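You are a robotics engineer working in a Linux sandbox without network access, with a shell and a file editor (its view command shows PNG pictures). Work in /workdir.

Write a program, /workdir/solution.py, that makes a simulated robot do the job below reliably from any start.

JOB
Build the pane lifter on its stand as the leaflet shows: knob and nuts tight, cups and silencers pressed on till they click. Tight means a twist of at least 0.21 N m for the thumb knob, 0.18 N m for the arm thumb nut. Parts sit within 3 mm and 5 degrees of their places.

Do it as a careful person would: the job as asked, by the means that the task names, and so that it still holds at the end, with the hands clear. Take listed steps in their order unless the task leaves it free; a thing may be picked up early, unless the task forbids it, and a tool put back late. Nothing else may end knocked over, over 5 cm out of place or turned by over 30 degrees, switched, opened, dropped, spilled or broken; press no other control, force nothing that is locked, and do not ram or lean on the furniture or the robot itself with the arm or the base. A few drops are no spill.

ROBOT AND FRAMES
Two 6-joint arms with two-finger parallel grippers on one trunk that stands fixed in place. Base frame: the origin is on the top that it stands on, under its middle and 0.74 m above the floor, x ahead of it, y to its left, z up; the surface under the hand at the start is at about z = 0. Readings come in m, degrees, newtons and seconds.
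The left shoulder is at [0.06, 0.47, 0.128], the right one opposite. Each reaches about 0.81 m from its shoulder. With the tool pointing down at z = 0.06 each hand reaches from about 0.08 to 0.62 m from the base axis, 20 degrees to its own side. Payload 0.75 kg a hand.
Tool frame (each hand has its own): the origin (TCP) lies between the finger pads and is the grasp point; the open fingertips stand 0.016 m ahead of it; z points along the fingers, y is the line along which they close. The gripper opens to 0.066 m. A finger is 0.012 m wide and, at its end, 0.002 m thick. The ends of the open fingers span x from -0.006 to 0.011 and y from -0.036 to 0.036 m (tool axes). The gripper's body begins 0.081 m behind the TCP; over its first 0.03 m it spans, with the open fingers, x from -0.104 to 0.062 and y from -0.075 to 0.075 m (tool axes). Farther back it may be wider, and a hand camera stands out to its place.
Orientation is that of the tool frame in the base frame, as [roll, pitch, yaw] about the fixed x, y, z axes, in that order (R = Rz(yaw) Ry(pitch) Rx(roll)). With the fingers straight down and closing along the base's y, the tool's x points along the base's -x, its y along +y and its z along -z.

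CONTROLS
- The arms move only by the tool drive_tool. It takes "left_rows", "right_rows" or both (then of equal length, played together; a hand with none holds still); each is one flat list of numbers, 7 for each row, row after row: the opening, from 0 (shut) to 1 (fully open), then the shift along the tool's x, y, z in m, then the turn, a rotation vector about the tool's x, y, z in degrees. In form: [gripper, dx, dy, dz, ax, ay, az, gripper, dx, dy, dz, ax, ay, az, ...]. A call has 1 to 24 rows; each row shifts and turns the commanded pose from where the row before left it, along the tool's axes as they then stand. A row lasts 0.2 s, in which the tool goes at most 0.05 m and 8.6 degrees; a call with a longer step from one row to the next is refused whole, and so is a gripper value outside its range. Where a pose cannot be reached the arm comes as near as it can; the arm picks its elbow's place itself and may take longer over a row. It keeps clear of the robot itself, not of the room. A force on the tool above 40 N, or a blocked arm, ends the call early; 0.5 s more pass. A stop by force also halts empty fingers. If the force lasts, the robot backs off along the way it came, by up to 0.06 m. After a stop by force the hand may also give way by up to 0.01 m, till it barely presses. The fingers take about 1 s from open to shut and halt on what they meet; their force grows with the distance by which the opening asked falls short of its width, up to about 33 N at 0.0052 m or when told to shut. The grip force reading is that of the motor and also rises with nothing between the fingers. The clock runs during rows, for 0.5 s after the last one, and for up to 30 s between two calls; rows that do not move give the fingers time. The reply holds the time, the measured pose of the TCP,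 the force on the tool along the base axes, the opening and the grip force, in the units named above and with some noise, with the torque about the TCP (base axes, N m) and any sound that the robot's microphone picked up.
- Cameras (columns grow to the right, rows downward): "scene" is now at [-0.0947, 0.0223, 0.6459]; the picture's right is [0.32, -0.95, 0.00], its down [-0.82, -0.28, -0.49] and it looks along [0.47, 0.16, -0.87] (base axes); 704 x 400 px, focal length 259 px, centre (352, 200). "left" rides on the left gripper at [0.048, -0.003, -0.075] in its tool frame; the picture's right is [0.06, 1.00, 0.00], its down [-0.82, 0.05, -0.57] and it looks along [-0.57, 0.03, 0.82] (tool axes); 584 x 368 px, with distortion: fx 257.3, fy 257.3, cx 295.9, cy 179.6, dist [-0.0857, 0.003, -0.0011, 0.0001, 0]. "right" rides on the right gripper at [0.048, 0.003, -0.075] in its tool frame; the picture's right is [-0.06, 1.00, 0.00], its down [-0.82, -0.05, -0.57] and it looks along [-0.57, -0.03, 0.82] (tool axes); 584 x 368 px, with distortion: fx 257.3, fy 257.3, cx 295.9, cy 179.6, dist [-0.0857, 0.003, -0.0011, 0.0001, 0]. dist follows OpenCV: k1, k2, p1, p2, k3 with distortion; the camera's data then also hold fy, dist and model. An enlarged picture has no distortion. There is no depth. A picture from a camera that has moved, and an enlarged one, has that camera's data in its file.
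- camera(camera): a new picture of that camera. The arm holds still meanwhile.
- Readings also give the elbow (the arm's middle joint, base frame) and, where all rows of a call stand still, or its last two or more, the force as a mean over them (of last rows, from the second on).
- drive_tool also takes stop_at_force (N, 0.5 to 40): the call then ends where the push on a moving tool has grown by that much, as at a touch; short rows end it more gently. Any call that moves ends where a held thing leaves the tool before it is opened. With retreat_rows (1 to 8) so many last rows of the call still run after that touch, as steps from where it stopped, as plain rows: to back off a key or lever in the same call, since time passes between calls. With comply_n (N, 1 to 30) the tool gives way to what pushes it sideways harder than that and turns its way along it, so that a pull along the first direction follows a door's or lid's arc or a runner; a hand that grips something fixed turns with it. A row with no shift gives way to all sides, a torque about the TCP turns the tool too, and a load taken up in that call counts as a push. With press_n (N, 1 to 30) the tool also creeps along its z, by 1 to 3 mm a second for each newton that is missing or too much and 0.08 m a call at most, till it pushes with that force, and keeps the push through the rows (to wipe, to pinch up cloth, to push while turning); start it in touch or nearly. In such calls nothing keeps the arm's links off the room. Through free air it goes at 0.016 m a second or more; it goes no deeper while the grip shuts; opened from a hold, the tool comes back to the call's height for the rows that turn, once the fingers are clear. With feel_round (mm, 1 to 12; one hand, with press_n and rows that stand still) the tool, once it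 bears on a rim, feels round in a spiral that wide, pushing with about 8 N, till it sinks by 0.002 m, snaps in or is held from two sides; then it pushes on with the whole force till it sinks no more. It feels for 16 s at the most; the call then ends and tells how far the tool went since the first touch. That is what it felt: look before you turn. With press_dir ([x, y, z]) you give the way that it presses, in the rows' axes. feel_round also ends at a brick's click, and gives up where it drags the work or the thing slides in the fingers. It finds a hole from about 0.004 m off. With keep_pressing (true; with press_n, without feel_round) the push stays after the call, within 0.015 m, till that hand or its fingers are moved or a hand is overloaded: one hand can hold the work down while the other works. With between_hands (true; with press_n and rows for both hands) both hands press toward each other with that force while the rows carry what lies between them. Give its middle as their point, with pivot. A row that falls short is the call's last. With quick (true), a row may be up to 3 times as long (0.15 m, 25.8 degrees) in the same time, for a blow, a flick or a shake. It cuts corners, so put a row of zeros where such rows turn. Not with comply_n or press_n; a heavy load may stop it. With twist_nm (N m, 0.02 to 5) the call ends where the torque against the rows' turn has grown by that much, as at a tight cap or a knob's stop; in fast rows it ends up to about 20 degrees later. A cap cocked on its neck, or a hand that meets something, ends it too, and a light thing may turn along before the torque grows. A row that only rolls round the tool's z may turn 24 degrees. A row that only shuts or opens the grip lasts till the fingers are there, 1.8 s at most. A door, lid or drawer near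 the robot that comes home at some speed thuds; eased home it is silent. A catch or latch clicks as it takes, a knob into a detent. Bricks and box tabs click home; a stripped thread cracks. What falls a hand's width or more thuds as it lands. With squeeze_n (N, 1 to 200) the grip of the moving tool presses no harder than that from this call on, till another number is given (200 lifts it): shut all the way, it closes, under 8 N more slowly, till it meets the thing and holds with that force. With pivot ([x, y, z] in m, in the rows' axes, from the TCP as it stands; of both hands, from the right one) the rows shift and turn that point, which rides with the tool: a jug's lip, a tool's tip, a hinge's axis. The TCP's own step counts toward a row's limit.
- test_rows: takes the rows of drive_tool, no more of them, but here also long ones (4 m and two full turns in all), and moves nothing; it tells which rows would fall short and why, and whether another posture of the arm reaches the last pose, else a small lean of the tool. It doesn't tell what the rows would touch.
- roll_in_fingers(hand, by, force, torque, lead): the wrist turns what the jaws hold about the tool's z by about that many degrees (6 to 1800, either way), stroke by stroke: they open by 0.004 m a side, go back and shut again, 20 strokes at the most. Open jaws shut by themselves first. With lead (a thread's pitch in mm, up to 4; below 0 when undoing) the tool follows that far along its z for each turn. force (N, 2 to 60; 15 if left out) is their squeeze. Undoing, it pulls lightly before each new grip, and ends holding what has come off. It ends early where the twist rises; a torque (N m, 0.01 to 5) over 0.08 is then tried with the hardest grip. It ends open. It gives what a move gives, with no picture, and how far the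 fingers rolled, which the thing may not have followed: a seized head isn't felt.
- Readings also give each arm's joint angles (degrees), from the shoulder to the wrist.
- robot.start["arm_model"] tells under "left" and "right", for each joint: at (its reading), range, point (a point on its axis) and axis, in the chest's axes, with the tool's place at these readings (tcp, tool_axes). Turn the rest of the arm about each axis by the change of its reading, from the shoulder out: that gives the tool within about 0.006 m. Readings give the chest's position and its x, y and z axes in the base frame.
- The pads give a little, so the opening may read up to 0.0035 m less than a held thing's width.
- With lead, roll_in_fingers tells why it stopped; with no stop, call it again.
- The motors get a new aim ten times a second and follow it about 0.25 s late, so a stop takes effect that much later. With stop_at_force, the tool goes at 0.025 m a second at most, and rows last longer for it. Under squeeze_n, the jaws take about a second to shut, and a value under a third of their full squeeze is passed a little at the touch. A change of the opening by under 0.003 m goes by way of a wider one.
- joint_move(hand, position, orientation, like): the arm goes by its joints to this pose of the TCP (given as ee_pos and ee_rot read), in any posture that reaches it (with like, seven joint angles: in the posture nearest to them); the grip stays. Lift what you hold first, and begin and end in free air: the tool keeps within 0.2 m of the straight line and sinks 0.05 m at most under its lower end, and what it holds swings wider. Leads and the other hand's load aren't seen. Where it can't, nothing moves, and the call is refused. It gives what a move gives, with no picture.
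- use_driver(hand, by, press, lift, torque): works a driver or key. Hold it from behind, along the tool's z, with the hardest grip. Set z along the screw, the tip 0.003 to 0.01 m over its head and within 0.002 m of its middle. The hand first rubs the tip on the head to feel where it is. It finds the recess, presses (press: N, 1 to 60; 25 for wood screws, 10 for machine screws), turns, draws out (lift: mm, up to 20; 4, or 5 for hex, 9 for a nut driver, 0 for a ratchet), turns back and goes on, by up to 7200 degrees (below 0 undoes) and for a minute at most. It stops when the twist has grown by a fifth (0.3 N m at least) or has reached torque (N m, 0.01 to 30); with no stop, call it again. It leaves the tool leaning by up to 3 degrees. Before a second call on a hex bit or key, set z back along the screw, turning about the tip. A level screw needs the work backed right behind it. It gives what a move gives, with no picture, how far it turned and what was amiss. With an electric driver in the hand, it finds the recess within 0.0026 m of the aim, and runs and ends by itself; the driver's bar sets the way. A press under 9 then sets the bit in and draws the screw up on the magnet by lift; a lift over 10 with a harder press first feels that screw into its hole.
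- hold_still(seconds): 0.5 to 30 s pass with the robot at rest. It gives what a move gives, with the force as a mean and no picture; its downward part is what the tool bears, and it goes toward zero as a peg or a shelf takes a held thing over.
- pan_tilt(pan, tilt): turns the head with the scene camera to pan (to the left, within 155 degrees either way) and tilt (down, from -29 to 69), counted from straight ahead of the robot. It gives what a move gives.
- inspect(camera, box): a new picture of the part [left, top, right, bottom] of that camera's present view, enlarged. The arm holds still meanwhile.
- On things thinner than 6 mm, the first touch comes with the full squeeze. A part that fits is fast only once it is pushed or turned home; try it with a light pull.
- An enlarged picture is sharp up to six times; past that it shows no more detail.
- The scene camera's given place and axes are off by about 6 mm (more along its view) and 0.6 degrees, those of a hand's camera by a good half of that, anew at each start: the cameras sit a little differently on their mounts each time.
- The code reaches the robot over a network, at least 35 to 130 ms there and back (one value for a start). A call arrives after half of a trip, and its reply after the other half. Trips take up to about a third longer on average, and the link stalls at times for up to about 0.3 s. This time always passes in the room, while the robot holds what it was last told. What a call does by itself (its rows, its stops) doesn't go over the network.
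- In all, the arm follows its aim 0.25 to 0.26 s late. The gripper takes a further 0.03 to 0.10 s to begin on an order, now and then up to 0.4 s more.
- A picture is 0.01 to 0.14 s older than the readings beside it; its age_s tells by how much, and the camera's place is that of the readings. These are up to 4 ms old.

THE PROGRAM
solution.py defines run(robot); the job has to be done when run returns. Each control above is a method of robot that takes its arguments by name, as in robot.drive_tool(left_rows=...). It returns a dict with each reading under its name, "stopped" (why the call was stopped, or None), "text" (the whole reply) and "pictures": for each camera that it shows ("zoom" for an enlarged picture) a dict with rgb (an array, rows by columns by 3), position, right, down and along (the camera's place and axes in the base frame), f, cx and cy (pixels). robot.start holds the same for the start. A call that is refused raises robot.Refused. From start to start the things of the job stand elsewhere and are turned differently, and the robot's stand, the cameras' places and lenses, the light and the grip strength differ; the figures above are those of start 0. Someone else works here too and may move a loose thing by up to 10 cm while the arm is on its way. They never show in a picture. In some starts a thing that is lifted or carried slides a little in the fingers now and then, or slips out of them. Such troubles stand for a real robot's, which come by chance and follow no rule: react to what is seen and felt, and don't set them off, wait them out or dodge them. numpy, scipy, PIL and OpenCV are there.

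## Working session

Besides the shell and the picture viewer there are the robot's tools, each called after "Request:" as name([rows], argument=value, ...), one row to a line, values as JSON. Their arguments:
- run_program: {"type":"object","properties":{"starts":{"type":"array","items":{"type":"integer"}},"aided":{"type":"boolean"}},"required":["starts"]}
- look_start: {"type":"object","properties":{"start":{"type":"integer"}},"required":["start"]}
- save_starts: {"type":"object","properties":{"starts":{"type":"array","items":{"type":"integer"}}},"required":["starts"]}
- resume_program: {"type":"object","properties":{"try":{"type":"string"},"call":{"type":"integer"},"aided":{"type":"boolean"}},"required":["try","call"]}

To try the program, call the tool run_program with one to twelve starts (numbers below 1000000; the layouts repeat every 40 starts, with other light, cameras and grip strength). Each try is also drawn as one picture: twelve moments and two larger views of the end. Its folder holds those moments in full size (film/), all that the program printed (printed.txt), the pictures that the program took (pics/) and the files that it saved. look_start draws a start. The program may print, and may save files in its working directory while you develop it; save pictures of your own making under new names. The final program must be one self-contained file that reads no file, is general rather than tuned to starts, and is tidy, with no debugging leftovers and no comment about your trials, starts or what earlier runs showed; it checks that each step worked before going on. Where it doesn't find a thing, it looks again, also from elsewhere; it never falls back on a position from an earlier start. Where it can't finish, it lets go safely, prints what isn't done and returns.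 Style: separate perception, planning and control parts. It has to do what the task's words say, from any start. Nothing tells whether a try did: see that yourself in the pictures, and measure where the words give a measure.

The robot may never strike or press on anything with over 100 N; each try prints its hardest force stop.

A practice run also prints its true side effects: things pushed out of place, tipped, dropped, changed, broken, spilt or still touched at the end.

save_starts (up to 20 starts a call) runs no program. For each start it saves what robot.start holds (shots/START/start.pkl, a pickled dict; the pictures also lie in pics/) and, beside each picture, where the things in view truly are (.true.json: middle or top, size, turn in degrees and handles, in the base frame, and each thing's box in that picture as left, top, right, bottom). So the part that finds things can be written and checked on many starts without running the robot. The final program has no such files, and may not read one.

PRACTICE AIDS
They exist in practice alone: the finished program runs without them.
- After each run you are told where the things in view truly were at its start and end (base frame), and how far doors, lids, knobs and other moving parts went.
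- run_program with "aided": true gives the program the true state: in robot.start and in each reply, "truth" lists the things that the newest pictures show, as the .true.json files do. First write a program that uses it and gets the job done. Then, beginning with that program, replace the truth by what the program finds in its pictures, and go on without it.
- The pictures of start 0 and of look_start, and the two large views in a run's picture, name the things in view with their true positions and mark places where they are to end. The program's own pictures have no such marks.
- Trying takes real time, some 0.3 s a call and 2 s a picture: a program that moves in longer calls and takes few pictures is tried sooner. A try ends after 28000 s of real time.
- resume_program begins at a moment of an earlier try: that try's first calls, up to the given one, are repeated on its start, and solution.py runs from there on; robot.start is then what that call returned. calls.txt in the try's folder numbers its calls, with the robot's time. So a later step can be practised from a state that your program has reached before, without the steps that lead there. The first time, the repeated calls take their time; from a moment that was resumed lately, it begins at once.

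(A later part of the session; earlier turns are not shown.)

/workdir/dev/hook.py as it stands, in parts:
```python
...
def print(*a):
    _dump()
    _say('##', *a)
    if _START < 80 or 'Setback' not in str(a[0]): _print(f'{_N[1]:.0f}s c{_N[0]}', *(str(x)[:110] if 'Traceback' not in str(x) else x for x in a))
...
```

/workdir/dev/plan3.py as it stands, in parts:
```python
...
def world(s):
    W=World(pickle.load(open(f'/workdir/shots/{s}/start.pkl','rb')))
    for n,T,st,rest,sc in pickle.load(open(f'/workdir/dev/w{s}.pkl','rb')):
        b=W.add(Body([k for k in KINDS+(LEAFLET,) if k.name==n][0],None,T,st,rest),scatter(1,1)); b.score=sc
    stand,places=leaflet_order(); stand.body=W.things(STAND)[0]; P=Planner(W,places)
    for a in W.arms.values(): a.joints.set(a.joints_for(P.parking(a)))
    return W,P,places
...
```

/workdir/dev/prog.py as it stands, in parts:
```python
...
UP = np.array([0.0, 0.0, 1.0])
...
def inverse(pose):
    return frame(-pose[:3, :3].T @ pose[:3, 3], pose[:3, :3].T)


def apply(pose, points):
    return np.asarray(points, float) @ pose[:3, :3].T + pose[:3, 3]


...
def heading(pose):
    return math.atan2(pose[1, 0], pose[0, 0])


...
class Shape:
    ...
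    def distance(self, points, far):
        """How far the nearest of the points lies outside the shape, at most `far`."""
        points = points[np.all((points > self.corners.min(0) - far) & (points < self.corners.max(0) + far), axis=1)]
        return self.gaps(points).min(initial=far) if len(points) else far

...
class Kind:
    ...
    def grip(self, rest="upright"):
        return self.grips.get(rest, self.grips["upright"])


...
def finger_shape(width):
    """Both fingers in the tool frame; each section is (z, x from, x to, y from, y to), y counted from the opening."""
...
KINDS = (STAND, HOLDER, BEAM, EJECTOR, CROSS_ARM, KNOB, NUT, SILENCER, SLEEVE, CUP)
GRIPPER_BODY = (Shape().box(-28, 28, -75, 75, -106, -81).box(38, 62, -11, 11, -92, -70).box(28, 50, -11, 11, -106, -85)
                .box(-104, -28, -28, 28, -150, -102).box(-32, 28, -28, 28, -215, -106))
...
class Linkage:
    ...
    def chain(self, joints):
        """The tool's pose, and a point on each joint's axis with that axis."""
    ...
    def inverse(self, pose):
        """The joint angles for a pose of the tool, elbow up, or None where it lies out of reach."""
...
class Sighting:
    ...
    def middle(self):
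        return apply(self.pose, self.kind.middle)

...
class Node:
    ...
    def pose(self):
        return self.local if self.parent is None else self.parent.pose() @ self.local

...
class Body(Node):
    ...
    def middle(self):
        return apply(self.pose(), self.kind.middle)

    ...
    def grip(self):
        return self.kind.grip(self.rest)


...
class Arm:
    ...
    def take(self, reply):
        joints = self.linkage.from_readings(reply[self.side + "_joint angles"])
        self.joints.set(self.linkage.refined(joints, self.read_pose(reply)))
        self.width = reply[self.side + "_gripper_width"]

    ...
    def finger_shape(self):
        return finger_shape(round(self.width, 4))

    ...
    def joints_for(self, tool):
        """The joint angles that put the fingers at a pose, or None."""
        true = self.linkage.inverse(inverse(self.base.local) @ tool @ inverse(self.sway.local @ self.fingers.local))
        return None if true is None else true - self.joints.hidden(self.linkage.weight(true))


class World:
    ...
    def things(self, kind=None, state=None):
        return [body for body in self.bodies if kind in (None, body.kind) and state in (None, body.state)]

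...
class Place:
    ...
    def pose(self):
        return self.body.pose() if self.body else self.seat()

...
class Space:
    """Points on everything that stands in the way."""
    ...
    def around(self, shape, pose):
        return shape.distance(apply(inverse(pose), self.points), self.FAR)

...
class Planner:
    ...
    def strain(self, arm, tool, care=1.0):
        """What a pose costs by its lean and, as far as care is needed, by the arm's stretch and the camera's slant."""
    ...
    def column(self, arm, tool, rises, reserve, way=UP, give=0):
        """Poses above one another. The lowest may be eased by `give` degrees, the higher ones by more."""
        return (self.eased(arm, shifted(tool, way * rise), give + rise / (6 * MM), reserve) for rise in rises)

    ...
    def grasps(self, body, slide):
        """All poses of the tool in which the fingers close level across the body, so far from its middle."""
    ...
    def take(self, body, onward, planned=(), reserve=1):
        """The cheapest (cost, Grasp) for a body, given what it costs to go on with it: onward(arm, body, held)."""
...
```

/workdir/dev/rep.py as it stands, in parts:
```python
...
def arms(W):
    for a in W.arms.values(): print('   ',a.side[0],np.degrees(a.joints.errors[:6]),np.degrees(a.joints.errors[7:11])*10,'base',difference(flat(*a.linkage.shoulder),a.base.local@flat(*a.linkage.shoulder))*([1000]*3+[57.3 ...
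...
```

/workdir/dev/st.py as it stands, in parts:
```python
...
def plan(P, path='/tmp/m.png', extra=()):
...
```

Request:
run_program(starts=[20,21,22,23,24,25,26,27,122,124,128,139])

```text
start 20: the program ran to its end; ended at 1358 s after 952 calls; force stops 0; side effects: none; picture: runs/041_start20/film.png
truly, at the start (base frame, m): main beam middle [0.328, 0.061, 0.018], turned 176.0 degrees; vacuum ejector middle [0.482, 0.271, 0.011], turned 13.0 degrees; cross arm middle [0.114, 0.186, 0.025], turned 171.0 degrees; buffer sleeve middle [0.303, -0.2, 0.012], turned 99.0 degrees; buffer sleeve middle [0.209, -0.517, 0.012], turned -30.0 degrees; cross arm middle [0.445, 0.182, 0.025], turned -104.0 degrees; buffer sleeve middle [0.243, -0.428, 0.012], turned -15.0 degrees; buffer sleeve middle [0.195, -0.225, 0.012], turned 63.0 degrees; thumb knob middle [0.356, -0.193, 0.01], turned 62.0 degrees; arm thumb nut middle [0.478, -0.2, 0.008], turned 143.0 degrees; exhaust silencer middle [0.436, -0.285, 0.016], turned 177.0 degrees; bellows suction cup middle [0.258, -0.06, 0.016], turned -51.0 degrees; bellows suction cup middle [0.495, -0.062, 0.016], turned -135.0 degrees; arm thumb nut middle [0.377, -0.345, 0.008], turned -51.0 degrees; exhaust silencer middle [0.402, -0.209, 0.016], turned -2.0 degrees; bellows suction cup middle [0.158, -0.312, 0.016], turned 54.0 degrees
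truly, at the end (base frame, m): main beam middle [0.36, -0.07, 0.068], turned -90.0 degrees; vacuum ejector middle [0.361, -0.07, 0.073], turned -90.0 degrees; cross arm middle [0.359, -0.167, 0.087], turned 89.0 degrees; buffer sleeve middle [0.299, -0.166, 0.09], turned 25.0 degrees; buffer sleeve middle [0.42, 0.025, 0.09], turned -121.0 degrees; cross arm middle [0.36, 0.026, 0.087], turned -91.0 degrees; buffer sleeve middle [0.3, 0.027, 0.09], turned 167.0 degrees; buffer sleeve middle [0.419, -0.167, 0.09], turned 63.0 degrees; thumb knob middle [0.36, -0.07, 0.093], turned 70.0 degrees; arm thumb nut middle [0.36, -0.167, 0.082], turned -42.0 degrees; exhaust silencer middle [0.361, -0.111, 0.091], turned 52.0 degrees; bellows suction cup middle [0.42, 0.026, 0.118], turned -95.0 degrees; bellows suction cup middle [0.299, -0.167, 0.118], turned 134.0 degrees; arm thumb nut middle [0.36, 0.027, 0.082], turned 44.0 degrees; exhaust silencer middle [0.361, -0.029, 0.091], turned -139.0 degrees; bellows suction cup middle [0.419, -0.168, 0.118], turned 38.0 degrees
1358s c952 The pane lifter is built.
cpu 166 mem 174

start 21: the program ran to its end; ended at 1479 s after 1017 calls; force stops 0; side effects: none; picture: runs/041_start21/film.png
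truly, at the start (base frame, m): main beam middle [0.262, 0.235, 0.018], turned 1.0 degrees; vacuum ejector middle [0.462, 0.218, 0.011], turned -176.0 degrees; cross arm middle [0.291, 0.497, 0.025], turned 102.0 degrees; buffer sleeve middle [0.23, -0.101, 0.012], turned -145.0 degrees; buffer sleeve middle [0.545, 0.139, 0.012], turned -174.0 degrees; cross arm middle [0.311, 0.354, 0.025], turned -92.0 degrees; buffer sleeve middle [0.563, -0.087, 0.012], turned 49.0 degrees; buffer sleeve middle [0.369, -0.147, 0.012], turned 17.0 degrees; thumb knob middle [0.37, -0.328, 0.01], turned -104.0 degrees; arm thumb nut middle [0.51, -0.223, 0.008], turned -48.0 degrees; exhaust silencer middle [0.499, -0.091, 0.016], turned 176.0 degrees; bellows suction cup middle [0.608, -0.338, 0.016], turned 166.0 degrees; bellows suction cup middle [0.244, 0.07, 0.016], turned 39.0 degrees; arm thumb nut middle [0.373, -0.234, 0.008], turned 70.0 degrees; exhaust silencer middle [0.438, -0.032, 0.016], turned 117.0 degrees; bellows suction cup middle [0.56, 0.034, 0.016], turned -51.0 degrees
truly, at the end (base frame, m): main beam middle [0.41, 0.08, 0.068], turned 90.0 degrees; vacuum ejector middle [0.41, 0.08, 0.073], turned -90.0 degrees; cross arm middle [0.409, 0.177, 0.087], turned 90.0 degrees; buffer sleeve middle [0.469, 0.178, 0.09], turned 170.0 degrees; buffer sleeve middle [0.349, 0.176, 0.09], turned 6.0 degrees; cross arm middle [0.41, -0.018, 0.087], turned 91.0 degrees; buffer sleeve middle [0.47, -0.017, 0.09], turned 93.0 degrees; buffer sleeve middle [0.35, -0.018, 0.09], turned -133.0 degrees; thumb knob middle [0.41, 0.08, 0.093], turned 168.0 degrees; arm thumb nut middle [0.409, 0.177, 0.082], turned 37.0 degrees; exhaust silencer middle [0.41, 0.121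, 0.091], turned 25.0 degrees; bellows suction cup middle [0.47, -0.017, 0.118], turned -59.0 degrees; bellows suction cup middle [0.469, 0.177, 0.118], turned 40.0 degrees; arm thumb nut middle [0.411, -0.017, 0.082], turned -102.0 degrees; exhaust silencer middle [0.41, 0.039, 0.091], turned -121.0 degrees; bellows suction cup middle [0.349, 0.177, 0.118], turned 13.0 degrees
167s c97 Setback: the silencer is not as it was seen
1478s c1017 The pane lifter is built.
cpu 160 mem 169

start 22: the program ran to its end; ended at 1448 s after 989 calls; force stops 0; side effects: none; picture: runs/041_start22/film.png
truly, at the start (base frame, m): main beam middle [0.377, 0.259, 0.018], turned -11.0 degrees; vacuum ejector middle [0.222, 0.403, 0.011], turned -123.0 degrees; cross arm middle [0.565, 0.363, 0.025], turned 10.0 degrees; buffer sleeve middle [0.332, -0.031, 0.012], turned -155.0 degrees; buffer sleeve middle [0.263, 0.08, 0.012], turned -119.0 degrees; cross arm middle [0.371, 0.399, 0.025], turned -83.0 degrees; buffer sleeve middle [0.388, -0.387, 0.012], turned -55.0 degrees; buffer sleeve middle [0.428, -0.28, 0.012], turned -45.0 degrees; thumb knob middle [0.25, -0.062, 0.01], turned 140.0 degrees; arm thumb nut middle [0.517, 0.034, 0.008], turned 115.0 degrees; exhaust silencer middle [0.46, -0.126, 0.016], turned 48.0 degrees; bellows suction cup middle [0.237, 0.008, 0.016], turned -172.0 degrees; bellows suction cup middle [0.221, -0.28, 0.016], turned 72.0 degrees; arm thumb nut middle [0.318, -0.076, 0.008], turned -53.0 degrees; exhaust silencer middle [0.3, -0.246, 0.016], turned -72.0 degrees; bellows suction cup middle [0.487, -0.06, 0.016], turned 178.0 degrees
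truly, at the end (base frame, m): main beam middle [0.409, 0.081, 0.068], turned -90.0 degrees; vacuum ejector middle [0.41, 0.08, 0.073], turned -90.0 degrees; cross arm middle [0.409, 0.178, 0.087], turned -90.0 degrees; buffer sleeve middle [0.349, 0.177, 0.09], turned 128.0 degrees; buffer sleeve middle [0.468, 0.178, 0.09], turned -118.0 degrees; cross arm middle [0.409, -0.017, 0.087], turned 90.0 degrees; buffer sleeve middle [0.47, -0.017, 0.09], turned -155.0 degrees; buffer sleeve middle [0.349, -0.017, 0.09], turned 170.0 degrees; thumb knob middle [0.41, 0.08, 0.093], turned 105.0 degrees; arm thumb nut middle [0.41, -0.016, 0.082], turned 42.0 degrees; exhaust silencer middle [0.41, 0.039, 0.091], turned 108.0 degrees; bellows suction cup middle [0.469, 0.178, 0.118], turned -171.0 degrees; bellows suction cup middle [0.349, 0.177, 0.118], turned 72.0 degrees; arm thumb nut middle [0.409, 0.178, 0.082], turned -10.0 degrees; exhaust silencer middle [0.41, 0.121, 0.091], turned -27.0 degrees; bellows suction cup middle [0.349, -0.017, 0.118], turned -149.0 degrees
510s c335 Setback: the way to the thumb nut is not clear
1448s c989 The pane lifter is built.
cpu 153 mem 173

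start 23: the program ran to its end; ended at 1256 s after 886 calls; force stops 0; side effects: none; picture: runs/041_start23/film.png
truly, at the start (base frame, m): main beam middle [0.217, 0.459, 0.018], turned 122.0 degrees; vacuum ejector middle [0.49, 0.457, 0.011], turned -107.0 degrees; cross arm middle [0.389, 0.325, 0.025], turned 28.0 degrees; buffer sleeve middle [0.115, -0.191, 0.012], turned -60.0 degrees; buffer sleeve middle [0.156, 0.025, 0.012], turned -60.0 degrees; cross arm middle [0.276, 0.254, 0.025], turned 176.0 degrees; buffer sleeve middle [0.191, 0.066, 0.012], turned -5.0 degrees; buffer sleeve middle [0.254, -0.407, 0.012], turned 51.0 degrees; thumb knob middle [0.393, 0.191, 0.01], turned -80.0 degrees; arm thumb nut middle [0.084, -0.133, 0.008], turned -131.0 degrees; exhaust silencer middle [0.393, -0.385, 0.016], turned -71.0 degrees; bellows suction cup middle [0.338, -0.113, 0.016], turned 75.0 degrees; bellows suction cup middle [0.255, -0.111, 0.016], turned 120.0 degrees; arm thumb nut middle [0.465, 0.16, 0.008], turned -102.0 degrees; exhaust silencer middle [0.193, -0.222, 0.016], turned 163.0 degrees; bellows suction cup middle [0.584, -0.31, 0.016], turned 111.0 degrees
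truly, at the end (base frame, m): main beam middle [0.31, 0.08, 0.068], turned -90.0 degrees; vacuum ejector middle [0.309, 0.081, 0.073], turned 90.0 degrees; cross arm middle [0.311, 0.177, 0.087], turned -90.0 degrees; buffer sleeve middle [0.249, -0.017, 0.09], turned 117.0 degrees; buffer sleeve middle [0.251, 0.178, 0.09], turned 118.0 degrees; cross arm middle [0.309, -0.017, 0.087], turned -90.0 degrees; buffer sleeve middle [0.371, 0.176, 0.09], turned -5.0 degrees; buffer sleeve middle [0.37, -0.017, 0.09], turned -5.0 degrees; thumb knob middle [0.31, 0.08, 0.093], turned -1.0 degrees; arm thumb nut middle [0.31, -0.017, 0.082], turned 55.0 degrees; exhaust silencer middle [0.309, 0.122, 0.091], turned 135.0 degrees; bellows suction cup middle [0.249, -0.017, 0.118], turned -135.0 degrees; bellows suction cup middle [0.371, 0.176, 0.118], turned -14.0 degrees; arm thumb nut middle [0.31, 0.177, 0.082], turned -28.0 degrees; exhaust silencer middle [0.309, 0.04, 0.091], turned 73.0 degrees; bellows suction cup middle [0.251, 0.177, 0.118], turned 111.0 degrees
1256s c886 The pane lifter is built.
cpu 147 mem 165

start 24: the program ran to its end; ended at 1418 s after 971 calls; force stops 0; side effects: none; picture: runs/041_start24/film.png
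truly, at the start (base frame, m): main beam middle [0.179, 0.232, 0.018], turned -179.0 degrees; vacuum ejector middle [0.174, 0.333, 0.011], turned 0.0 degrees; cross arm middle [0.429, 0.349, 0.025], turned -64.0 degrees; buffer sleeve middle [0.489, -0.26, 0.012], turned -90.0 degrees; buffer sleeve middle [0.177, 0.014, 0.012], turned 66.0 degrees; cross arm middle [0.383, 0.052, 0.025], turned 7.0 degrees; buffer sleeve middle [0.302, -0.199, 0.012], turned 76.0 degrees; buffer sleeve middle [0.217, -0.387, 0.012], turned 15.0 degrees; thumb knob middle [0.425, -0.281, 0.01], turned 167.0 degrees; arm thumb nut middle [0.17, -0.041, 0.008], turned -58.0 degrees; exhaust silencer middle [0.11, -0.129, 0.016], turned 155.0 degrees; bellows suction cup middle [0.119, 0.018, 0.016], turned -72.0 degrees; bellows suction cup middle [0.202, -0.283, 0.016], turned 8.0 degrees; arm thumb nut middle [0.044, -0.269, 0.008], turned 90.0 degrees; exhaust silencer middle [0.152, -0.152, 0.016], turned 50.0 degrees; bellows suction cup middle [0.233, -0.069, 0.016], turned -144.0 degrees
truly, at the end (base frame, m): main beam middle [0.26, 0.08, 0.068], turned 90.0 degrees; vacuum ejector middle [0.259, 0.081, 0.073], turned 90.0 degrees; cross arm middle [0.259, 0.178, 0.087], turned 90.0 degrees; buffer sleeve middle [0.2, -0.017, 0.09], turned -141.0 degrees; buffer sleeve middle [0.319, 0.177, 0.09], turned 95.0 degrees; cross arm middle [0.26, -0.017, 0.087], turned 91.0 degrees; buffer sleeve middle [0.32, -0.016, 0.09], turned 61.0 degrees; buffer sleeve middle [0.199, 0.178, 0.09], turned -83.0 degrees; thumb knob middle [0.26, 0.08, 0.093], turned 103.0 degrees; arm thumb nut middle [0.26, 0.177, 0.082], turned -21.0 degrees; exhaust silencer middle [0.259, 0.04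, 0.091], turned -21.0 degrees; bellows suction cup middle [0.319, 0.178, 0.118], turned -72.0 degrees; bellows suction cup middle [0.32, -0.016, 0.118], turned -6.0 degrees; arm thumb nut middle [0.26, -0.017, 0.082], turned 155.0 degrees; exhaust silencer middle [0.26, 0.122, 0.091], turned 35.0 degrees; bellows suction cup middle [0.199, 0.177, 0.118], turned -52.0 degrees
844s c544 Setback: the silencer is not as it was seen
1319s c887 Setback: the near right cup has not gone on straight
1332s c903 Setback: something is in the way of the near right cup
1388s c948 Setback: the near right cup has not gone on straight
1418s c971 The pane lifter is built.
cpu 205 mem 178

start 25: the program ran to its end; ended at 1226 s after 876 calls; force stops 0; side effects: none; picture: runs/041_start25/film.png
truly, at the start (base frame, m): main beam middle [0.098, 0.295, 0.018], turned 6.0 degrees; vacuum ejector middle [0.208, 0.439, 0.011], turned 103.0 degrees; cross arm middle [0.503, 0.315, 0.025], turned 13.0 degrees; buffer sleeve middle [0.423, 0.144, 0.012], turned 16.0 degrees; buffer sleeve middle [0.281, -0.266, 0.012], turned -8.0 degrees; cross arm middle [0.308, 0.278, 0.025], turned -166.0 degrees; buffer sleeve middle [0.337, -0.083, 0.012], turned -179.0 degrees; buffer sleeve middle [0.185, -0.399, 0.012], turned -21.0 degrees; thumb knob middle [0.17, -0.19, 0.01], turned -163.0 degrees; arm thumb nut middle [0.453, 0.055, 0.008], turned -117.0 degrees; exhaust silencer middle [0.187, -0.024, 0.016], turned -137.0 degrees; bellows suction cup middle [0.201, 0.211, 0.016], turned -63.0 degrees; bellows suction cup middle [0.402, -0.006, 0.016], turned 44.0 degrees; arm thumb nut middle [0.454, -0.302, 0.008], turned 115.0 degrees; exhaust silencer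 middle [0.183, -0.257, 0.016], turned 28.0 degrees; bellows suction cup middle [0.27, -0.326, 0.016], turned 169.0 degrees
truly, at the end (base frame, m): main beam middle [0.31, 0.08, 0.068], turned 90.0 degrees; vacuum ejector middle [0.31, 0.08, 0.073], turned -90.0 degrees; cross arm middle [0.309, 0.177, 0.087], turned -90.0 degrees; buffer sleeve middle [0.368, 0.177, 0.09], turned 16.0 degrees; buffer sleeve middle [0.248, 0.176, 0.09], turned 175.0 degrees; cross arm middle [0.31, -0.018, 0.087], turned -90.0 degrees; buffer sleeve middle [0.371, -0.017, 0.09], turned -133.0 degrees; buffer sleeve middle [0.251, -0.018, 0.09], turned 133.0 degrees; thumb knob middle [0.31, 0.08, 0.093], turned 0.0 degrees; arm thumb nut middle [0.31, 0.177, 0.082], turned -161.0 degrees; exhaust silencer middle [0.31, 0.121, 0.091], turned -46.0 degrees; bellows suction cup middle [0.249, 0.176, 0.118], turned 172.0 degrees; bellows suction cup middle [0.369, 0.177, 0.118], turned 135.0 degrees; arm thumb nut middle [0.31, -0.017, 0.082], turned -64.0 degrees; exhaust silencer middle [0.31, 0.039, 0.091], turned -80.0 degrees; bellows suction cup middle [0.37, -0.017, 0.118], turned 109.0 degrees
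1226s c876 The pane lifter is built.
cpu 151 mem 186

start 26: the program ran to its end; ended at 803 s after 530 calls; force stops 0; side effects: none; picture: runs/041_start26/film.png
truly, at the start (base frame, m): main beam middle [0.3, 0.375, 0.018], turned 74.0 degrees; vacuum ejector middle [0.427, 0.27, 0.011], turned -32.0 degrees; cross arm middle [0.47, -0.09, 0.025], turned -73.0 degrees; buffer sleeve middle [0.539, -0.36, 0.012], turned -166.0 degrees; buffer sleeve middle [0.232, -0.342, 0.012], turned -100.0 degrees; cross arm middle [0.489, 0.088, 0.025], turned -9.0 degrees; buffer sleeve middle [0.374, -0.273, 0.012], turned 137.0 degrees; buffer sleeve middle [0.313, -0.393, 0.012], turned 7.0 degrees; thumb knob middle [0.516, -0.226, 0.01], turned -109.0 degrees; arm thumb nut middle [0.417, 0.155, 0.008], turned -171.0 degrees; exhaust silencer middle [0.318, -0.11, 0.016], turned 24.0 degrees; bellows suction cup middle [0.365, -0.217, 0.016], turned 158.0 degrees; bellows suction cup middle [0.178, -0.039, 0.016], turned -178.0 degrees; arm thumb nut middle [0.237, -0.059, 0.008], turned -76.0 degrees; exhaust silencer middle [0.56, -0.472, 0.016], turned -160.0 degrees; bellows suction cup middle [0.177, -0.219, 0.016], turned 122.0 degrees
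truly, at the end (base frame, m): main beam middle [0.36, 0.031, 0.068], turned 90.0 degrees; vacuum ejector middle [0.36, 0.031, 0.073], turned 90.0 degrees; cross arm middle [0.442, -0.082, 0.025], turned -97.0 degrees; buffer sleeve middle [0.539, -0.36, 0.012], turned -166.0 degrees; buffer sleeve middle [0.232, -0.342, 0.012], turned -100.0 degrees; cross arm middle [0.36, 0.128, 0.087], turned 90.0 degrees; buffer sleeve middle [0.374, -0.273, 0.012], turned 137.0 degrees; buffer sleeve middle [0.313, -0.393, 0.012], turned 7.0 degrees; thumb knob middle [0.36, 0.03, 0.093], turned 67.0 degrees; arm thumb nut middle [0.398, 0.401, 0.008], turned 9.0 degrees; exhaust silencer middle [0.08, -0.179, 0.016], turned 158.0 degrees; bellows suction cup middle [0.365, -0.217, 0.016], turned 158.0 degrees; bellows suction cup middle [0.178, -0.039, 0.016], turned -178.0 degrees; arm thumb nut middle [0.237, -0.059, 0.008], turned -76.0 degrees; exhaust silencer middle [0.56, -0.472, 0.016], turned -160.0 degrees; bellows suction cup middle [0.177, -0.219, 0.016], turned 122.0 degrees
554s c347 Setback: the right arm was stopped: stopped in row 16 (right hand): the held thing left the tool; the commande
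608s c390 Setback: there is no way to take a cross arm
620s c396 Setback: there is no way to take a cross arm
627s c401 Setback: there is no way to take a cross arm
634s c406 Setback: there is no way to take a cross arm
641s c411 Setback: there is no way to take a cross arm
647s c416 Setback: there is no way to take a cross arm
654s c421 Setback: there is no way to take a cross arm
661s c426 Setback: there is no way to take a cross arm
668s c431 Setback: there is no way to take a cross arm
675s c436 Setback: there is no way to take a cross arm
682s c441 Setback: there is no way to take a cross arm
688s c446 Setback: there is no way to take a cross arm
695s c451 Setback: there is no way to take a cross arm
701s c456 Setback: there is no way to take a cross arm
707s c461 Setback: there is no way to take a cross arm
714s c466 Setback: there is no way to take a cross arm
721s c471 Setback: there is no way to take a cross arm
728s c476 Setback: there is no way to take a cross arm
735s c481 Setback: there is no way to take a cross arm
742s c486 Setback: there is no way to take a cross arm
749s c491 Setback: there is no way to take a cross arm
756s c496 Setback: there is no way to take a cross arm
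762s c501 Setback: there is no way to take a cross arm
769s c506 Setback: there is no way to take a cross arm
775s c511 Setback: there is no way to take a cross arm
782s c516 Setback: there is no way to take a cross arm
789s c521 Setback: there is no way to take a cross arm
796s c526 Setback: there is no way to take a cross arm
798s c529 Stopping: the right cross arm would not go on
803s c530 Not done: right cross arm, left thumb nut, right thumb nut, left silencer, right silencer, far left sleeve, ne
cpu 158 mem 176

start 27: the program ran to its end; ended at 1695 s after 1171 calls; force stops 0; side effects: none; picture: runs/041_start27/film.png
truly, at the start (base frame, m): main beam middle [0.09, 0.242, 0.018], turned -115.0 degrees; vacuum ejector middle [0.252, 0.52, 0.011], turned -60.0 degrees; cross arm middle [0.239, 0.288, 0.025], turned -30.0 degrees; buffer sleeve middle [0.304, -0.11, 0.012], turned 167.0 degrees; buffer sleeve middle [0.387, -0.127, 0.012], turned 95.0 degrees; cross arm middle [0.449, 0.469, 0.025], turned 170.0 degrees; buffer sleeve middle [0.423, -0.125, 0.012], turned 166.0 degrees; buffer sleeve middle [0.231, -0.036, 0.012], turned 121.0 degrees; thumb knob middle [0.443, 0.095, 0.01], turned 98.0 degrees; arm thumb nut middle [0.251, -0.27, 0.008], turned -55.0 degrees; exhaust silencer middle [0.316, -0.184, 0.016], turned -161.0 degrees; bellows suction cup middle [0.195, 0.124, 0.016], turned -105.0 degrees; bellows suction cup middle [0.197, 0.036, 0.016], turned -8.0 degrees; arm thumb nut middle [0.245, -0.136, 0.008], turned -155.0 degrees; exhaust silencer middle [0.168, -0.06, 0.016], turned 153.0 degrees; bellows suction cup middle [0.461, -0.347, 0.016], turned -132.0 degrees
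truly, at the end (base frame, m): main beam middle [0.31, 0.08, 0.068], turned -90.0 degrees; vacuum ejector middle [0.31, 0.08, 0.073], turned -90.0 degrees; cross arm middle [0.311, -0.017, 0.087], turned 90.0 degrees; buffer sleeve middle [0.249, 0.176, 0.09], turned 48.0 degrees; buffer sleeve middle [0.37, -0.017, 0.09], turned 16.0 degrees; cross arm middle [0.309, 0.177, 0.087], turned 91.0 degrees; buffer sleeve middle [0.25, -0.018, 0.09], turned -8.0 degrees; buffer sleeve middle [0.369, 0.178, 0.09], turned -163.0 degrees; thumb knob middle [0.31, 0.08, 0.093], turned 145.0 degrees; arm thumb nut middle [0.309, 0.177, 0.082], turned -29.0 degrees; exhaust silencer middle [0.31, 0.039, 0.091], turned 110.0 degrees; bellows suction cup middle [0.369, 0.177, 0.118], turned -107.0 degrees; bellows suction cup middle [0.249, 0.176, 0.118], turned 170.0 degrees; arm thumb nut middle [0.31, -0.017, 0.082], turned 53.0 degrees; exhaust silencer middle [0.31, 0.121, 0.091], turned -115.0 degrees; bellows suction cup middle [0.371, -0.017, 0.118], turned 153.0 degrees
1369s c937 Setback: the near left cup keeps catching
1574s c1081 Setback: the near right cup has not gone on straight
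1614s c1109 Setback: the near right cup does not click
1695s c1171 The pane lifter is built.
cpu 176 mem 175

start 122: the program ran to its end; ended at 556 s after 360 calls; force stops 1, the hardest at 40 N; side effects: none; picture: runs/041_start122/film.png
truly, at the start (base frame, m): main beam middle [0.115, 0.253, 0.018], turned 177.0 degrees; vacuum ejector middle [0.441, 0.345, 0.011], turned -64.0 degrees; cross arm middle [0.389, 0.488, 0.025], turned -95.0 degrees; buffer sleeve middle [0.329, -0.034, 0.012], turned 180.0 degrees; buffer sleeve middle [0.201, 0.174, 0.012], turned -13.0 degrees; cross arm middle [0.27, 0.511, 0.025], turned -7.0 degrees; buffer sleeve middle [0.113, -0.2, 0.012], turned 32.0 degrees; buffer sleeve middle [0.437, -0.125, 0.012], turned 139.0 degrees; thumb knob middle [0.568, -0.278, 0.01], turned 122.0 degrees; arm thumb nut middle [0.258, -0.302, 0.008], turned 95.0 degrees; exhaust silencer middle [0.492, -0.308, 0.016], turned -19.0 degrees; bellows suction cup middle [0.449, 0.224, 0.016], turned 66.0 degrees; bellows suction cup middle [0.237, -0.001, 0.016], turned -163.0 degrees; arm thumb nut middle [0.486, -0.017, 0.008], turned 39.0 degrees; exhaust silencer middle [0.36, -0.087, 0.016], turned -65.0 degrees; bellows suction cup middle [0.408, 0.002, 0.016], turned 146.0 degrees
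truly, at the end (base frame, m): main beam middle [0.361, 0.13, 0.068], turned 90.0 degrees; vacuum ejector middle [0.361, 0.13, 0.073], turned -90.0 degrees; cross arm middle [0.389, 0.488, 0.025], turned -95.0 degrees; buffer sleeve middle [0.329, -0.034, 0.012], turned 180.0 degrees; buffer sleeve middle [0.201, 0.174, 0.012], turned -13.0 degrees; cross arm middle [0.27, 0.511, 0.025], turned -7.0 degrees; buffer sleeve middle [0.113, -0.2, 0.012], turned 32.0 degrees; buffer sleeve middle [0.437, -0.125, 0.012], turned 139.0 degrees; thumb knob middle [0.513, -0.088, 0.01], turned 164.0 degrees; arm thumb nut middle [0.258, -0.302, 0.008], turned 95.0 degrees; exhaust silencer middle [0.492, -0.308, 0.016], turned -19.0 degrees; bellows suction cup middle [0.32, 0.361, 0.016], turned -114.0 degrees; bellows suction cup middle [0.237, -0.001, 0.016], turned -163.0 degrees; arm thumb nut middle [0.486, -0.017, 0.008], turned 39.0 degrees; exhaust silencer middle [0.36, -0.087, 0.016], turned -65.0 degrees; bellows suction cup middle [0.06, 0.164, 0.014], turned 83.0 degrees
rt of its route
456s c289 No view from there: the right arm fell short of its route
458s c291 No view from there: the right arm fell short of its route
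460s c293 No view from there: the right arm fell short of its route
465s c295 No view from there: the right arm was stopped: stopped in row 13 (right hand): the arm was blocked; the comman
467s c297 No view from there: the right arm fell short of its route
469s c299 No view from there: the right arm fell short of its route
471s c301 No view from there: the right arm fell short of its route
473s c303 No view from there: the right arm fell short of its route
476s c305 No view from there: the right arm fell short of its route
478s c307 No view from there: the right arm fell short of its route
480s c309 No view from there: the right arm fell short of its route
482s c311 No view from there: the right arm fell short of its route
484s c313 No view from there: the right arm fell short of its route
489s c315 No view from there: the right arm was stopped: stopped in row 13 (right hand): the arm was blocked; the comman
491s c317 No view from there: the right arm fell short of its route
493s c319 No view from there: the right arm fell short of its route
496s c322 No view from there: the right arm fell short of its route
504s c325 No view from there: the right arm fell short of its route
512s c327 No view from there: the right arm was stopped: stopped in row 23 (right hand): the arm was blocked; the comman
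516s c329 No view from there: the right arm was stopped: stopped in row 10 (right hand): the force on the tool passed it
518s c331 No view from there: the right arm fell short of its route
521s c334 No view from there: the right arm fell short of its route
524s c337 No view from there: the right arm fell short of its route
527s c340 No view from there: the right arm fell short of its route
534s c342 No view from there: the right arm was stopped: stopped in row 24 (right hand): the arm was blocked; the comman
536s c344 No view from there: the right arm fell short of its route
538s c346 No view from there: the right arm fell short of its route
542s c348 No view from there: the right arm was stopped: stopped in row 12 (right hand): the arm was blocked; the comman
545s c350 No view from there: the right arm fell short of its route
545s c350 Stopping: no part was found for the thumb knob
556s c360 Not done: thumb knob, left cross arm, right cross arm, left thumb nut, right thumb nut, left silencer, right s
cpu 103 mem 165

start 124: the program ran to its end; ended at 1764 s after 1128 calls; force stops 0; side effects: none; picture: runs/041_start124/film.png
truly, at the start (base frame, m): main beam middle [0.152, 0.116, 0.018], turned 60.0 degrees; vacuum ejector middle [0.363, 0.454, 0.011], turned 151.0 degrees; cross arm middle [0.364, 0.175, 0.025], turned -175.0 degrees; buffer sleeve middle [0.156, -0.074, 0.012], turned -79.0 degrees; buffer sleeve middle [0.054, -0.341, 0.012], turned -40.0 degrees; cross arm middle [0.196, 0.314, 0.025], turned 156.0 degrees; buffer sleeve middle [0.2, -0.199, 0.012], turned -35.0 degrees; buffer sleeve middle [0.362, -0.242, 0.012], turned -103.0 degrees; thumb knob middle [0.328, -0.325, 0.01], turned 119.0 degrees; arm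 thumb nut middle [0.254, -0.306, 0.008], turned -32.0 degrees; exhaust silencer middle [0.206, -0.284, 0.016], turned -129.0 degrees; bellows suction cup middle [0.122, -0.182, 0.016], turned -129.0 degrees; bellows suction cup middle [0.189, -0.405, 0.016], turned -107.0 degrees; arm thumb nut middle [0.135, -0.286, 0.008], turned -24.0 degrees; exhaust silencer middle [0.381, -0.048, 0.016], turned -32.0 degrees; bellows suction cup middle [0.448, -0.446, 0.016], turned -28.0 degrees
truly, at the end (base frame, m): main beam middle [0.26, -0.02, 0.068], turned -90.0 degrees; vacuum ejector middle [0.26, -0.02, 0.073], turned -90.0 degrees; cross arm middle [0.259, 0.077, 0.087], turned 91.0 degrees; buffer sleeve middle [0.156, -0.074, 0.012], turned -79.0 degrees; buffer sleeve middle [0.054, -0.341, 0.012], turned -40.0 degrees; cross arm middle [0.26, -0.117, 0.087], turned -90.0 degrees; buffer sleeve middle [0.225, -0.238, 0.012], turned 101.0 degrees; buffer sleeve middle [0.362, -0.242, 0.012], turned -103.0 degrees; thumb knob middle [0.26, -0.02, 0.093], turned 156.0 degrees; arm thumb nut middle [0.26, -0.117, 0.082], turned 10.0 degrees; exhaust silencer middle [0.26, 0.021, 0.091], turned -49.0 degrees; bellows suction cup middle [0.122, -0.182, 0.016], turned -129.0 degrees; bellows suction cup middle [0.189, -0.405, 0.016], turned -107.0 degrees; arm thumb nut middle [0.259, 0.077, 0.082], turned -142.0 degrees; exhaust silencer middle [0.266, -0.155, 0.008], turned -109.0 degrees; bellows suction cup middle [0.448, -0.446, 0.016], turned -28.0 degrees
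1760s c1127 Stopping: the right silencer would not go on
1764s c1128 Not done: right silencer, far left sleeve, near left sleeve, far right sleeve, near right sleeve, far left cup
cpu 383 mem 178

start 128: the program ran to its end; ended at 1394 s after 843 calls; force stops 0; side effects: none; picture: runs/041_start128/film.png
truly, at the start (base frame, m): main beam middle [0.093, 0.277, 0.018], turned -118.0 degrees; vacuum ejector middle [0.415, 0.234, 0.011], turned -170.0 degrees; cross arm middle [0.2, 0.075, 0.025], turned 19.0 degrees; buffer sleeve middle [0.194, -0.056, 0.012], turned -117.0 degrees; buffer sleeve middle [0.309, -0.073, 0.012], turned 126.0 degrees; cross arm middle [0.322, 0.405, 0.025], turned 53.0 degrees; buffer sleeve middle [0.39, -0.392, 0.012], turned 23.0 degrees; buffer sleeve middle [0.414, -0.179, 0.012], turned 144.0 degrees; thumb knob middle [0.364, -0.219, 0.01], turned 19.0 degrees; arm thumb nut middle [0.426, 0.165, 0.008], turned -55.0 degrees; exhaust silencer middle [0.165, -0.183, 0.016], turned -37.0 degrees; bellows suction cup middle [0.308, 0.253, 0.016], turned 137.0 degrees; bellows suction cup middle [0.333, -0.014, 0.016], turned 14.0 degrees; arm thumb nut middle [0.307, -0.294, 0.008], turned -130.0 degrees; exhaust silencer middle [0.426, -0.29, 0.008], turned -89.0 degrees; bellows suction cup middle [0.123, -0.325, 0.016], turned 122.0 degrees
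truly, at the end (base frame, m): main beam middle [0.31, 0.08, 0.068], turned 90.0 degrees; vacuum ejector middle [0.309, 0.079, 0.073], turned -90.0 degrees; cross arm middle [0.309, -0.017, 0.087], turned 90.0 degrees; buffer sleeve middle [0.194, -0.056, 0.012], turned -117.0 degrees; buffer sleeve middle [0.309, -0.073, 0.012], turned 126.0 degrees; cross arm middle [0.309, 0.177, 0.087], turned -90.0 degrees; buffer sleeve middle [0.39, -0.392, 0.012], turned 23.0 degrees; buffer sleeve middle [0.414, -0.179, 0.012], turned 144.0 degrees; thumb knob middle [0.31, 0.08, 0.093], turned 98.0 degrees; exhaust silencer middle [0.165, -0.183, 0.016], turned -37.0 degrees; bellows suction cup middle [0.139, 0.199, 0.016], turned -105.0 degrees; bellows suction cup middle [0.08, -0.182, 0.016], turned -76.0 degrees; arm thumb nut middle [0.309, 0.177, 0.082], turned 31.0 degrees; exhaust silencer middle [0.426, -0.29, 0.008], turned -89.0 degrees; bellows suction cup middle [0.123, -0.325, 0.016], turned 122.0 degrees; bellows suction cup middle [0.337, -0.136, 0.016], turned -38.0 degrees
1386s c841 Stopping: the right thumb nut would not go on
1394s c843 Not done: right thumb nut, left silencer, right silencer, far left sleeve, near left sleeve, far right sleeve,
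cpu 364 mem 178

start 139: the program ran to its end; ended at 2105 s after 1525 calls; force stops 0; side effects: none; picture: runs/041_start139/film.png
truly, at the start (base frame, m): main beam middle [0.204, 0.19, 0.018], turned -104.0 degrees; vacuum ejector middle [0.452, 0.369, 0.011], turned 47.0 degrees; cross arm middle [0.51, 0.081, 0.025], turned 31.0 degrees; buffer sleeve middle [0.227, -0.017, 0.012], turned -57.0 degrees; buffer sleeve middle [0.507, -0.433, 0.012], turned -43.0 degrees; cross arm middle [0.409, 0.24, 0.025], turned 98.0 degrees; buffer sleeve middle [0.446, -0.17, 0.012], turned 90.0 degrees; buffer sleeve middle [0.46, -0.044, 0.012], turned 103.0 degrees; thumb knob middle [0.289, -0.133, 0.01], turned 135.0 degrees; arm thumb nut middle [0.537, -0.065, 0.008], turned -166.0 degrees; exhaust silencer middle [0.314, -0.226, 0.016], turned 26.0 degrees; bellows suction cup middle [0.497, -0.305, 0.016], turned -14.0 degrees; bellows suction cup middle [0.313, -0.325, 0.016], turned 17.0 degrees; arm thumb nut middle [0.49, -0.139, 0.008], turned -142.0 degrees; exhaust silencer middle [0.37, -0.194, 0.016], turned 159.0 degrees; bellows suction cup middle [0.428, -0.256, 0.016], turned -89.0 degrees
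truly, at the end (base frame, m): main beam middle [0.36, 0.03, 0.068], turned 90.0 degrees; vacuum ejector middle [0.361, 0.03, 0.073], turned -90.0 degrees; cross arm middle [0.361, -0.066, 0.087], turned 90.0 degrees; buffer sleeve middle [0.227, -0.017, 0.012], turned -57.0 degrees; buffer sleeve middle [0.507, -0.433, 0.012], turned -43.0 degrees; cross arm middle [0.361, 0.127, 0.087], turned 90.0 degrees; buffer sleeve middle [0.446, -0.17, 0.012], turned 90.0 degrees; buffer sleeve middle [0.22, -0.243, 0.012], turned -76.0 degrees; thumb knob middle [0.36, 0.03, 0.093], turned 24.0 degrees; arm thumb nut middle [0.36, -0.067, 0.082], turned 169.0 degrees; exhaust silencer middle [0.217, 0.235, 0.008], turned 90.0 degrees; bellows suction cup middle [0.497, -0.305, 0.016], turned -14.0 degrees; bellows suction cup middle [0.313, -0.325, 0.016], turned 17.0 degrees; arm thumb nut middle [0.361, 0.127, 0.082], turned 175.0 degrees; exhaust silencer middle [0.228, -0.127, 0.008], turned 172.0 degrees; bellows suction cup middle [0.428, -0.256, 0.016], turned -89.0 degrees
2094s c1523 Stopping: the left silencer would not go on
2105s c1525 Not done: left silencer, right silencer, far left sleeve, near left sleeve, far right sleeve, near right sleev
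cpu 259 mem 165
```

```bash
cd /workdir/dev; ./ev 041_start26 290 402; ls ../runs/041_start26/st | head -5; cat > t5.py <<'E'
from st import *
import collections
def why(P, body):
    sp = Space(P.world, body); cnt = collections.Counter(); best=[]
    for s in ((0,) if body.kind.is_round else (0,-.025,.025)):
      for tool in P.grasps(body, s):
        for arm in P.world.arms.values():
            if P.strain(arm, tool) == math.inf: cnt['strain']+=1; continue
            tools = list(P.column(arm, tool, (0, 0.012, 0.028, P.HOVER, 0.07), 0.3, UP, 0.7))
            if any(t is None for t in tools): cnt['reach']+=1; continue
            rows=[]; held = inverse(tool) @ body.pose()
            for t in tools:
                j = arm.joints_for(t); shoulder, _, elbow, wrist = arm.linkage.chain(j)[1][:4]
                rows.append(dict(f=sp.around(finger_shape(body.grip.opening), t), b=sp.around(GRIPPER_BODY, t), z=apply(t, GRIPPER_BODY.corners)[:, 2].min(),
                   rob=GRIPPER_BODY.distance(apply(inverse(t), sp.robot), sp.FAR + sp.SHY) - sp.SHY, wr=np.hypot(*(wrist - shoulder)[:2]) - 0.135,
                   load=body.kind.shape.distance(apply(inverse(t @ held), sp.apart), .03)))
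            m = {k: round(min(r[k] for r in rows)*1000) for k in rows[0]}
            best.append((min(m.values()), arm.side, s, round(np.degrees(math.acos(-tool[2,2]))), m))
    print(cnt); [print(b) for b in sorted(best, key=lambda b:-b[0])[:4]]
if __name__ == '__main__':
    P = load(sys.argv[1], int(sys.argv[2])); kind = next(k for k in KINDS if sys.argv[3] in k.name)
    for b in P.world.things(kind,'loose'): print(b.middle()*1000, b.rest, np.degrees(heading(b.pose())), b.pose()[:3,2].round(2)); why(P,b); print(P.take(b, lambda *_: 0, reserve=0.3)[0])
    plan(P)
E
OMP_NUM_THREADS=1 python3 t5.py 041_start26 396 cross
```

```text
c290 DONE knob aside 0 h -0 ang 0.8;c290 PICK cross arm upright left [139 199 5] lean 0;c302 MOUNT left cross arm left [361 126 61 ];c331 DONE left cross arm aside 0 h 0 ang 0.1;c331 PICK cross arm upright right [471 -92 5] lean 0;c346 MOUNT right cross arm right [361 -68 62];c347 ## the right arm was stopped: stopped in row 16 (right hand): the held thing left the;c348 forget cross arm held [444 -82 125];c357 add cross arm upright [447 -84];c363 PICK sil upright right [ 319 -111 19] lean 0;c373 PUT upright [ 80 -180] lean 0;c390 ## there is no way to take a cross arm;c396 ## there is no way to take a cross arm;c401 ## there is no way to take a cross arm
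0347.pkl
0390.pkl
0396.pkl
0401.pkl
0406.pkl
[447.4 -84.1   5.8] upright 172.85138603778057 [0. 0. 1.]
Counter({'strain': 40, 'reach': 12})
(-2, 'right', 0, 15, {'f': 24, 'b': 30, 'z': 91, 'rob': 30, 'wr': 438, 'load': -2})
(-3, 'right', 0, 0, {'f': 25, 'b': 30, 'z': 91, 'rob': 30, 'wr': 411, 'load': -3})
(-3, 'right', 0, 15, {'f': 26, 'b': 30, 'z': 73, 'rob': 30, 'wr': 437, 'load': -3})
(-3, 'right', 0, 15, {'f': 16, 'b': 16, 'z': 91, 'rob': 30, 'wr': 378, 'load': -3})
inf
```

View /tmp/m.png

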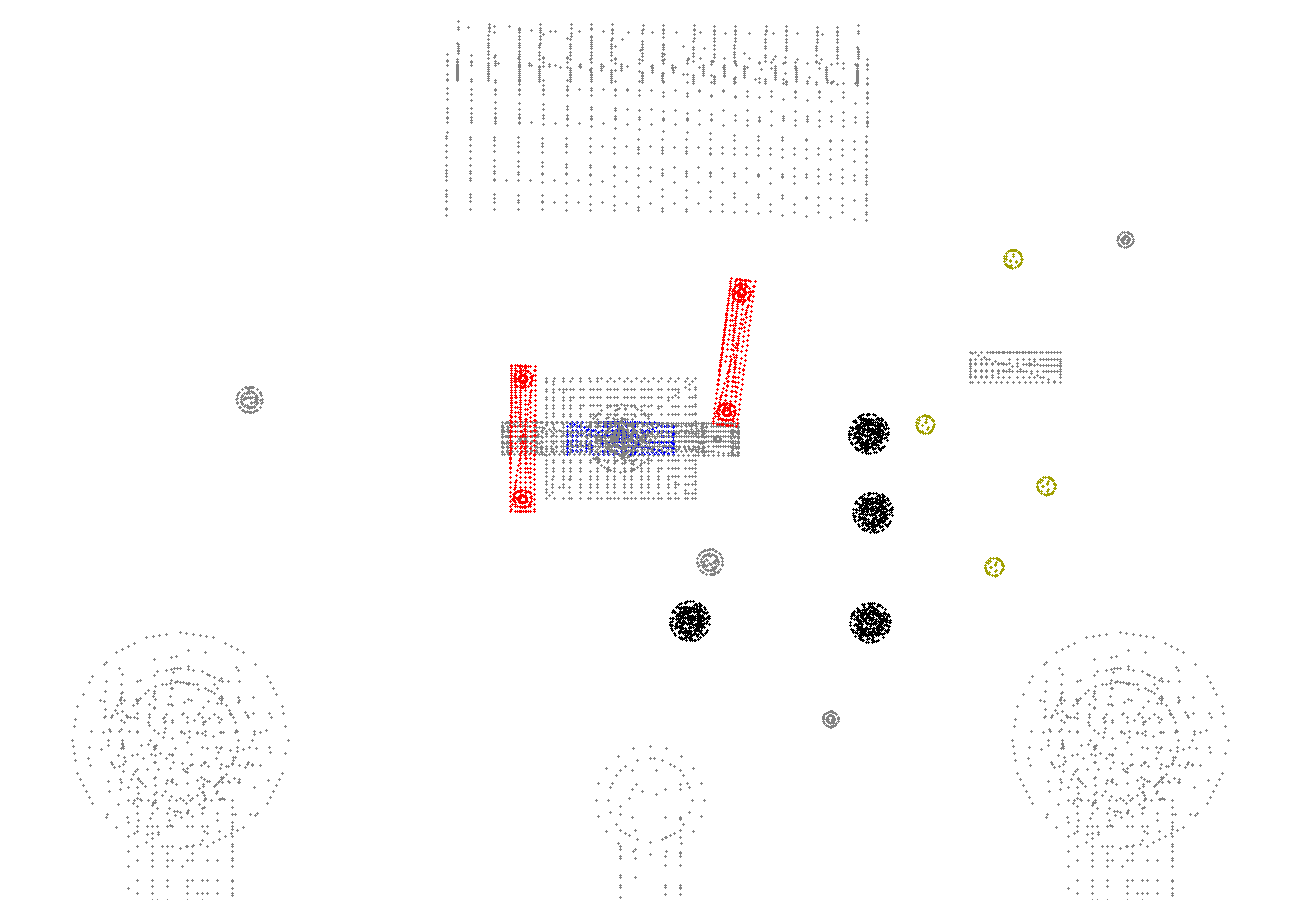

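```bash
cd /workdir/dev; ./ev 041_start122 130 260 | cut -c1-1800; echo; echo; ./ev 041_start124 0 | tr ';' '\n' | sed -E 's/^c[0-9]+ (## there)/\1/' | uniq -c | sed 's/^ *1 //' | tail -22 | paste -sd';'; echo;  ./ev 041_start128 0 | tr ';' '\n' | sed -E 's/^c[0-9]+ (## there)/\1/' | uniq -c | sed 's/^ *1 //' | tail -30 | paste -sd';'
```

```text
c133 add cup lying [ 65 162];c133 PICK main beam upright left [113 250 5] lean 0;c144 MOUNT main beam left [361 128 50];c145 INJECT main beam row 3;c146 ## the left arm was stopped: the held thing left the tool;c147 forget main beam held [115 247 113];c154 add main beam upright [115 256];c160 PICK main beam upright left [114 257 5] lean 0;c171 MOUNT main beam left [361 128 50];c208 DONE main beam aside 0 h 0 ang 0.5;c208 PICK ejector upright left [442 344 10] lean 0;c218 MOUNT ejector left [361 128 62];c252 DONE ejector aside 0 h -0 ang 0.2;c252 PICK knob upright right [ 570 -280 13] lean 0


c950 PUT upright [ 260 -260] lean 45;c966 PICK sil upright right [ 260 -258 20 ] lean 0;c976 MOUNT right sil right [258 -61 74];c977 INJECT sil row 6;c978 ## the right arm was stopped: the held thing left the tool;c979 forget sil held [ 264 -218 114];c982 add sil upright [ 292 -171];c982 PICK sil upright right [ 292 -171 20 ] lean 0;c985 forget sil loose [ 295 -168 17];c986 add sil upright [ 295 -167 ];c986 ## the sil is not as it was seen;c989 PICK sil upright right [ 295 -167 19] lean 0;c999 MOUNT right sil right [258 -61 74];c1000 INJECT sil row 4;c1001 ## the right arm was stopped: the held thing left the tool;c1002 forget sil held [ 291 -138 143];c1005 add sil lying [ 268 -157];c1008 PICK sleeve upright right [ 197 -200 12 ] lean 0;c1018 PUT upright [ 220 -240] lean 0;     19 ## there is no way to take a sil;c1127 ## Stopping: the right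 sil would not go on;c1128 ## Not done: right sil, far left sleeve, near left sleeve, far right sleeve, near ri

c533 add sil lying [ 432 -289];c537 PUT upright [120 -40] lean 0;c552 PICK nut upright left [118 -40 11] lean 0;c565 MOUNT left nut left [309 179 74];c566 INJECT nut row 6;c567 ## the left arm was stopped: the held thing left the tool;c568 forget nut held [183 51 93];c579 add nut upright [162 -6];c580 PICK nut upright left [162 -6 11] lean 0;c583 forget nut loose [162 -6 11];c583 add nut inverted [164 -6];c583 ## the nut is not as it was seen;c586 PICK nut inverted right [164 -6 4] lean 45;c599 PUT edge [125 70] lean 45;c615 PICK nut edge left [119 80 12] lean 45;c628 PUT upright [140 200] lean 45;c629 INJECT nut row 9;c630 ## the left arm was stopped: the held thing left the tool;c631 forget nut held [185 240 52];c634 add nut edge [189 205 ];c634 PICK nut edge left [189 205 12] lean 45;c645 PUT upright [140 200] lean 45;c663 PICK nut upright left [136 199 11] lean 0;c673 MOUNT left nut left [309 179 74];c750 DONE left nut aside 0 h 0 ang 0.4;c750 PICK cup upright left [308 256 21] lean 0;c761 PUT upright [140 200] lean 0;     30 ## there is no way to take a nut;c841 ## Stopping: the right nut would not go on;c843 ## Not done: right nut, left sil, right sil, far left sleeve, near left sleeve, far r
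```

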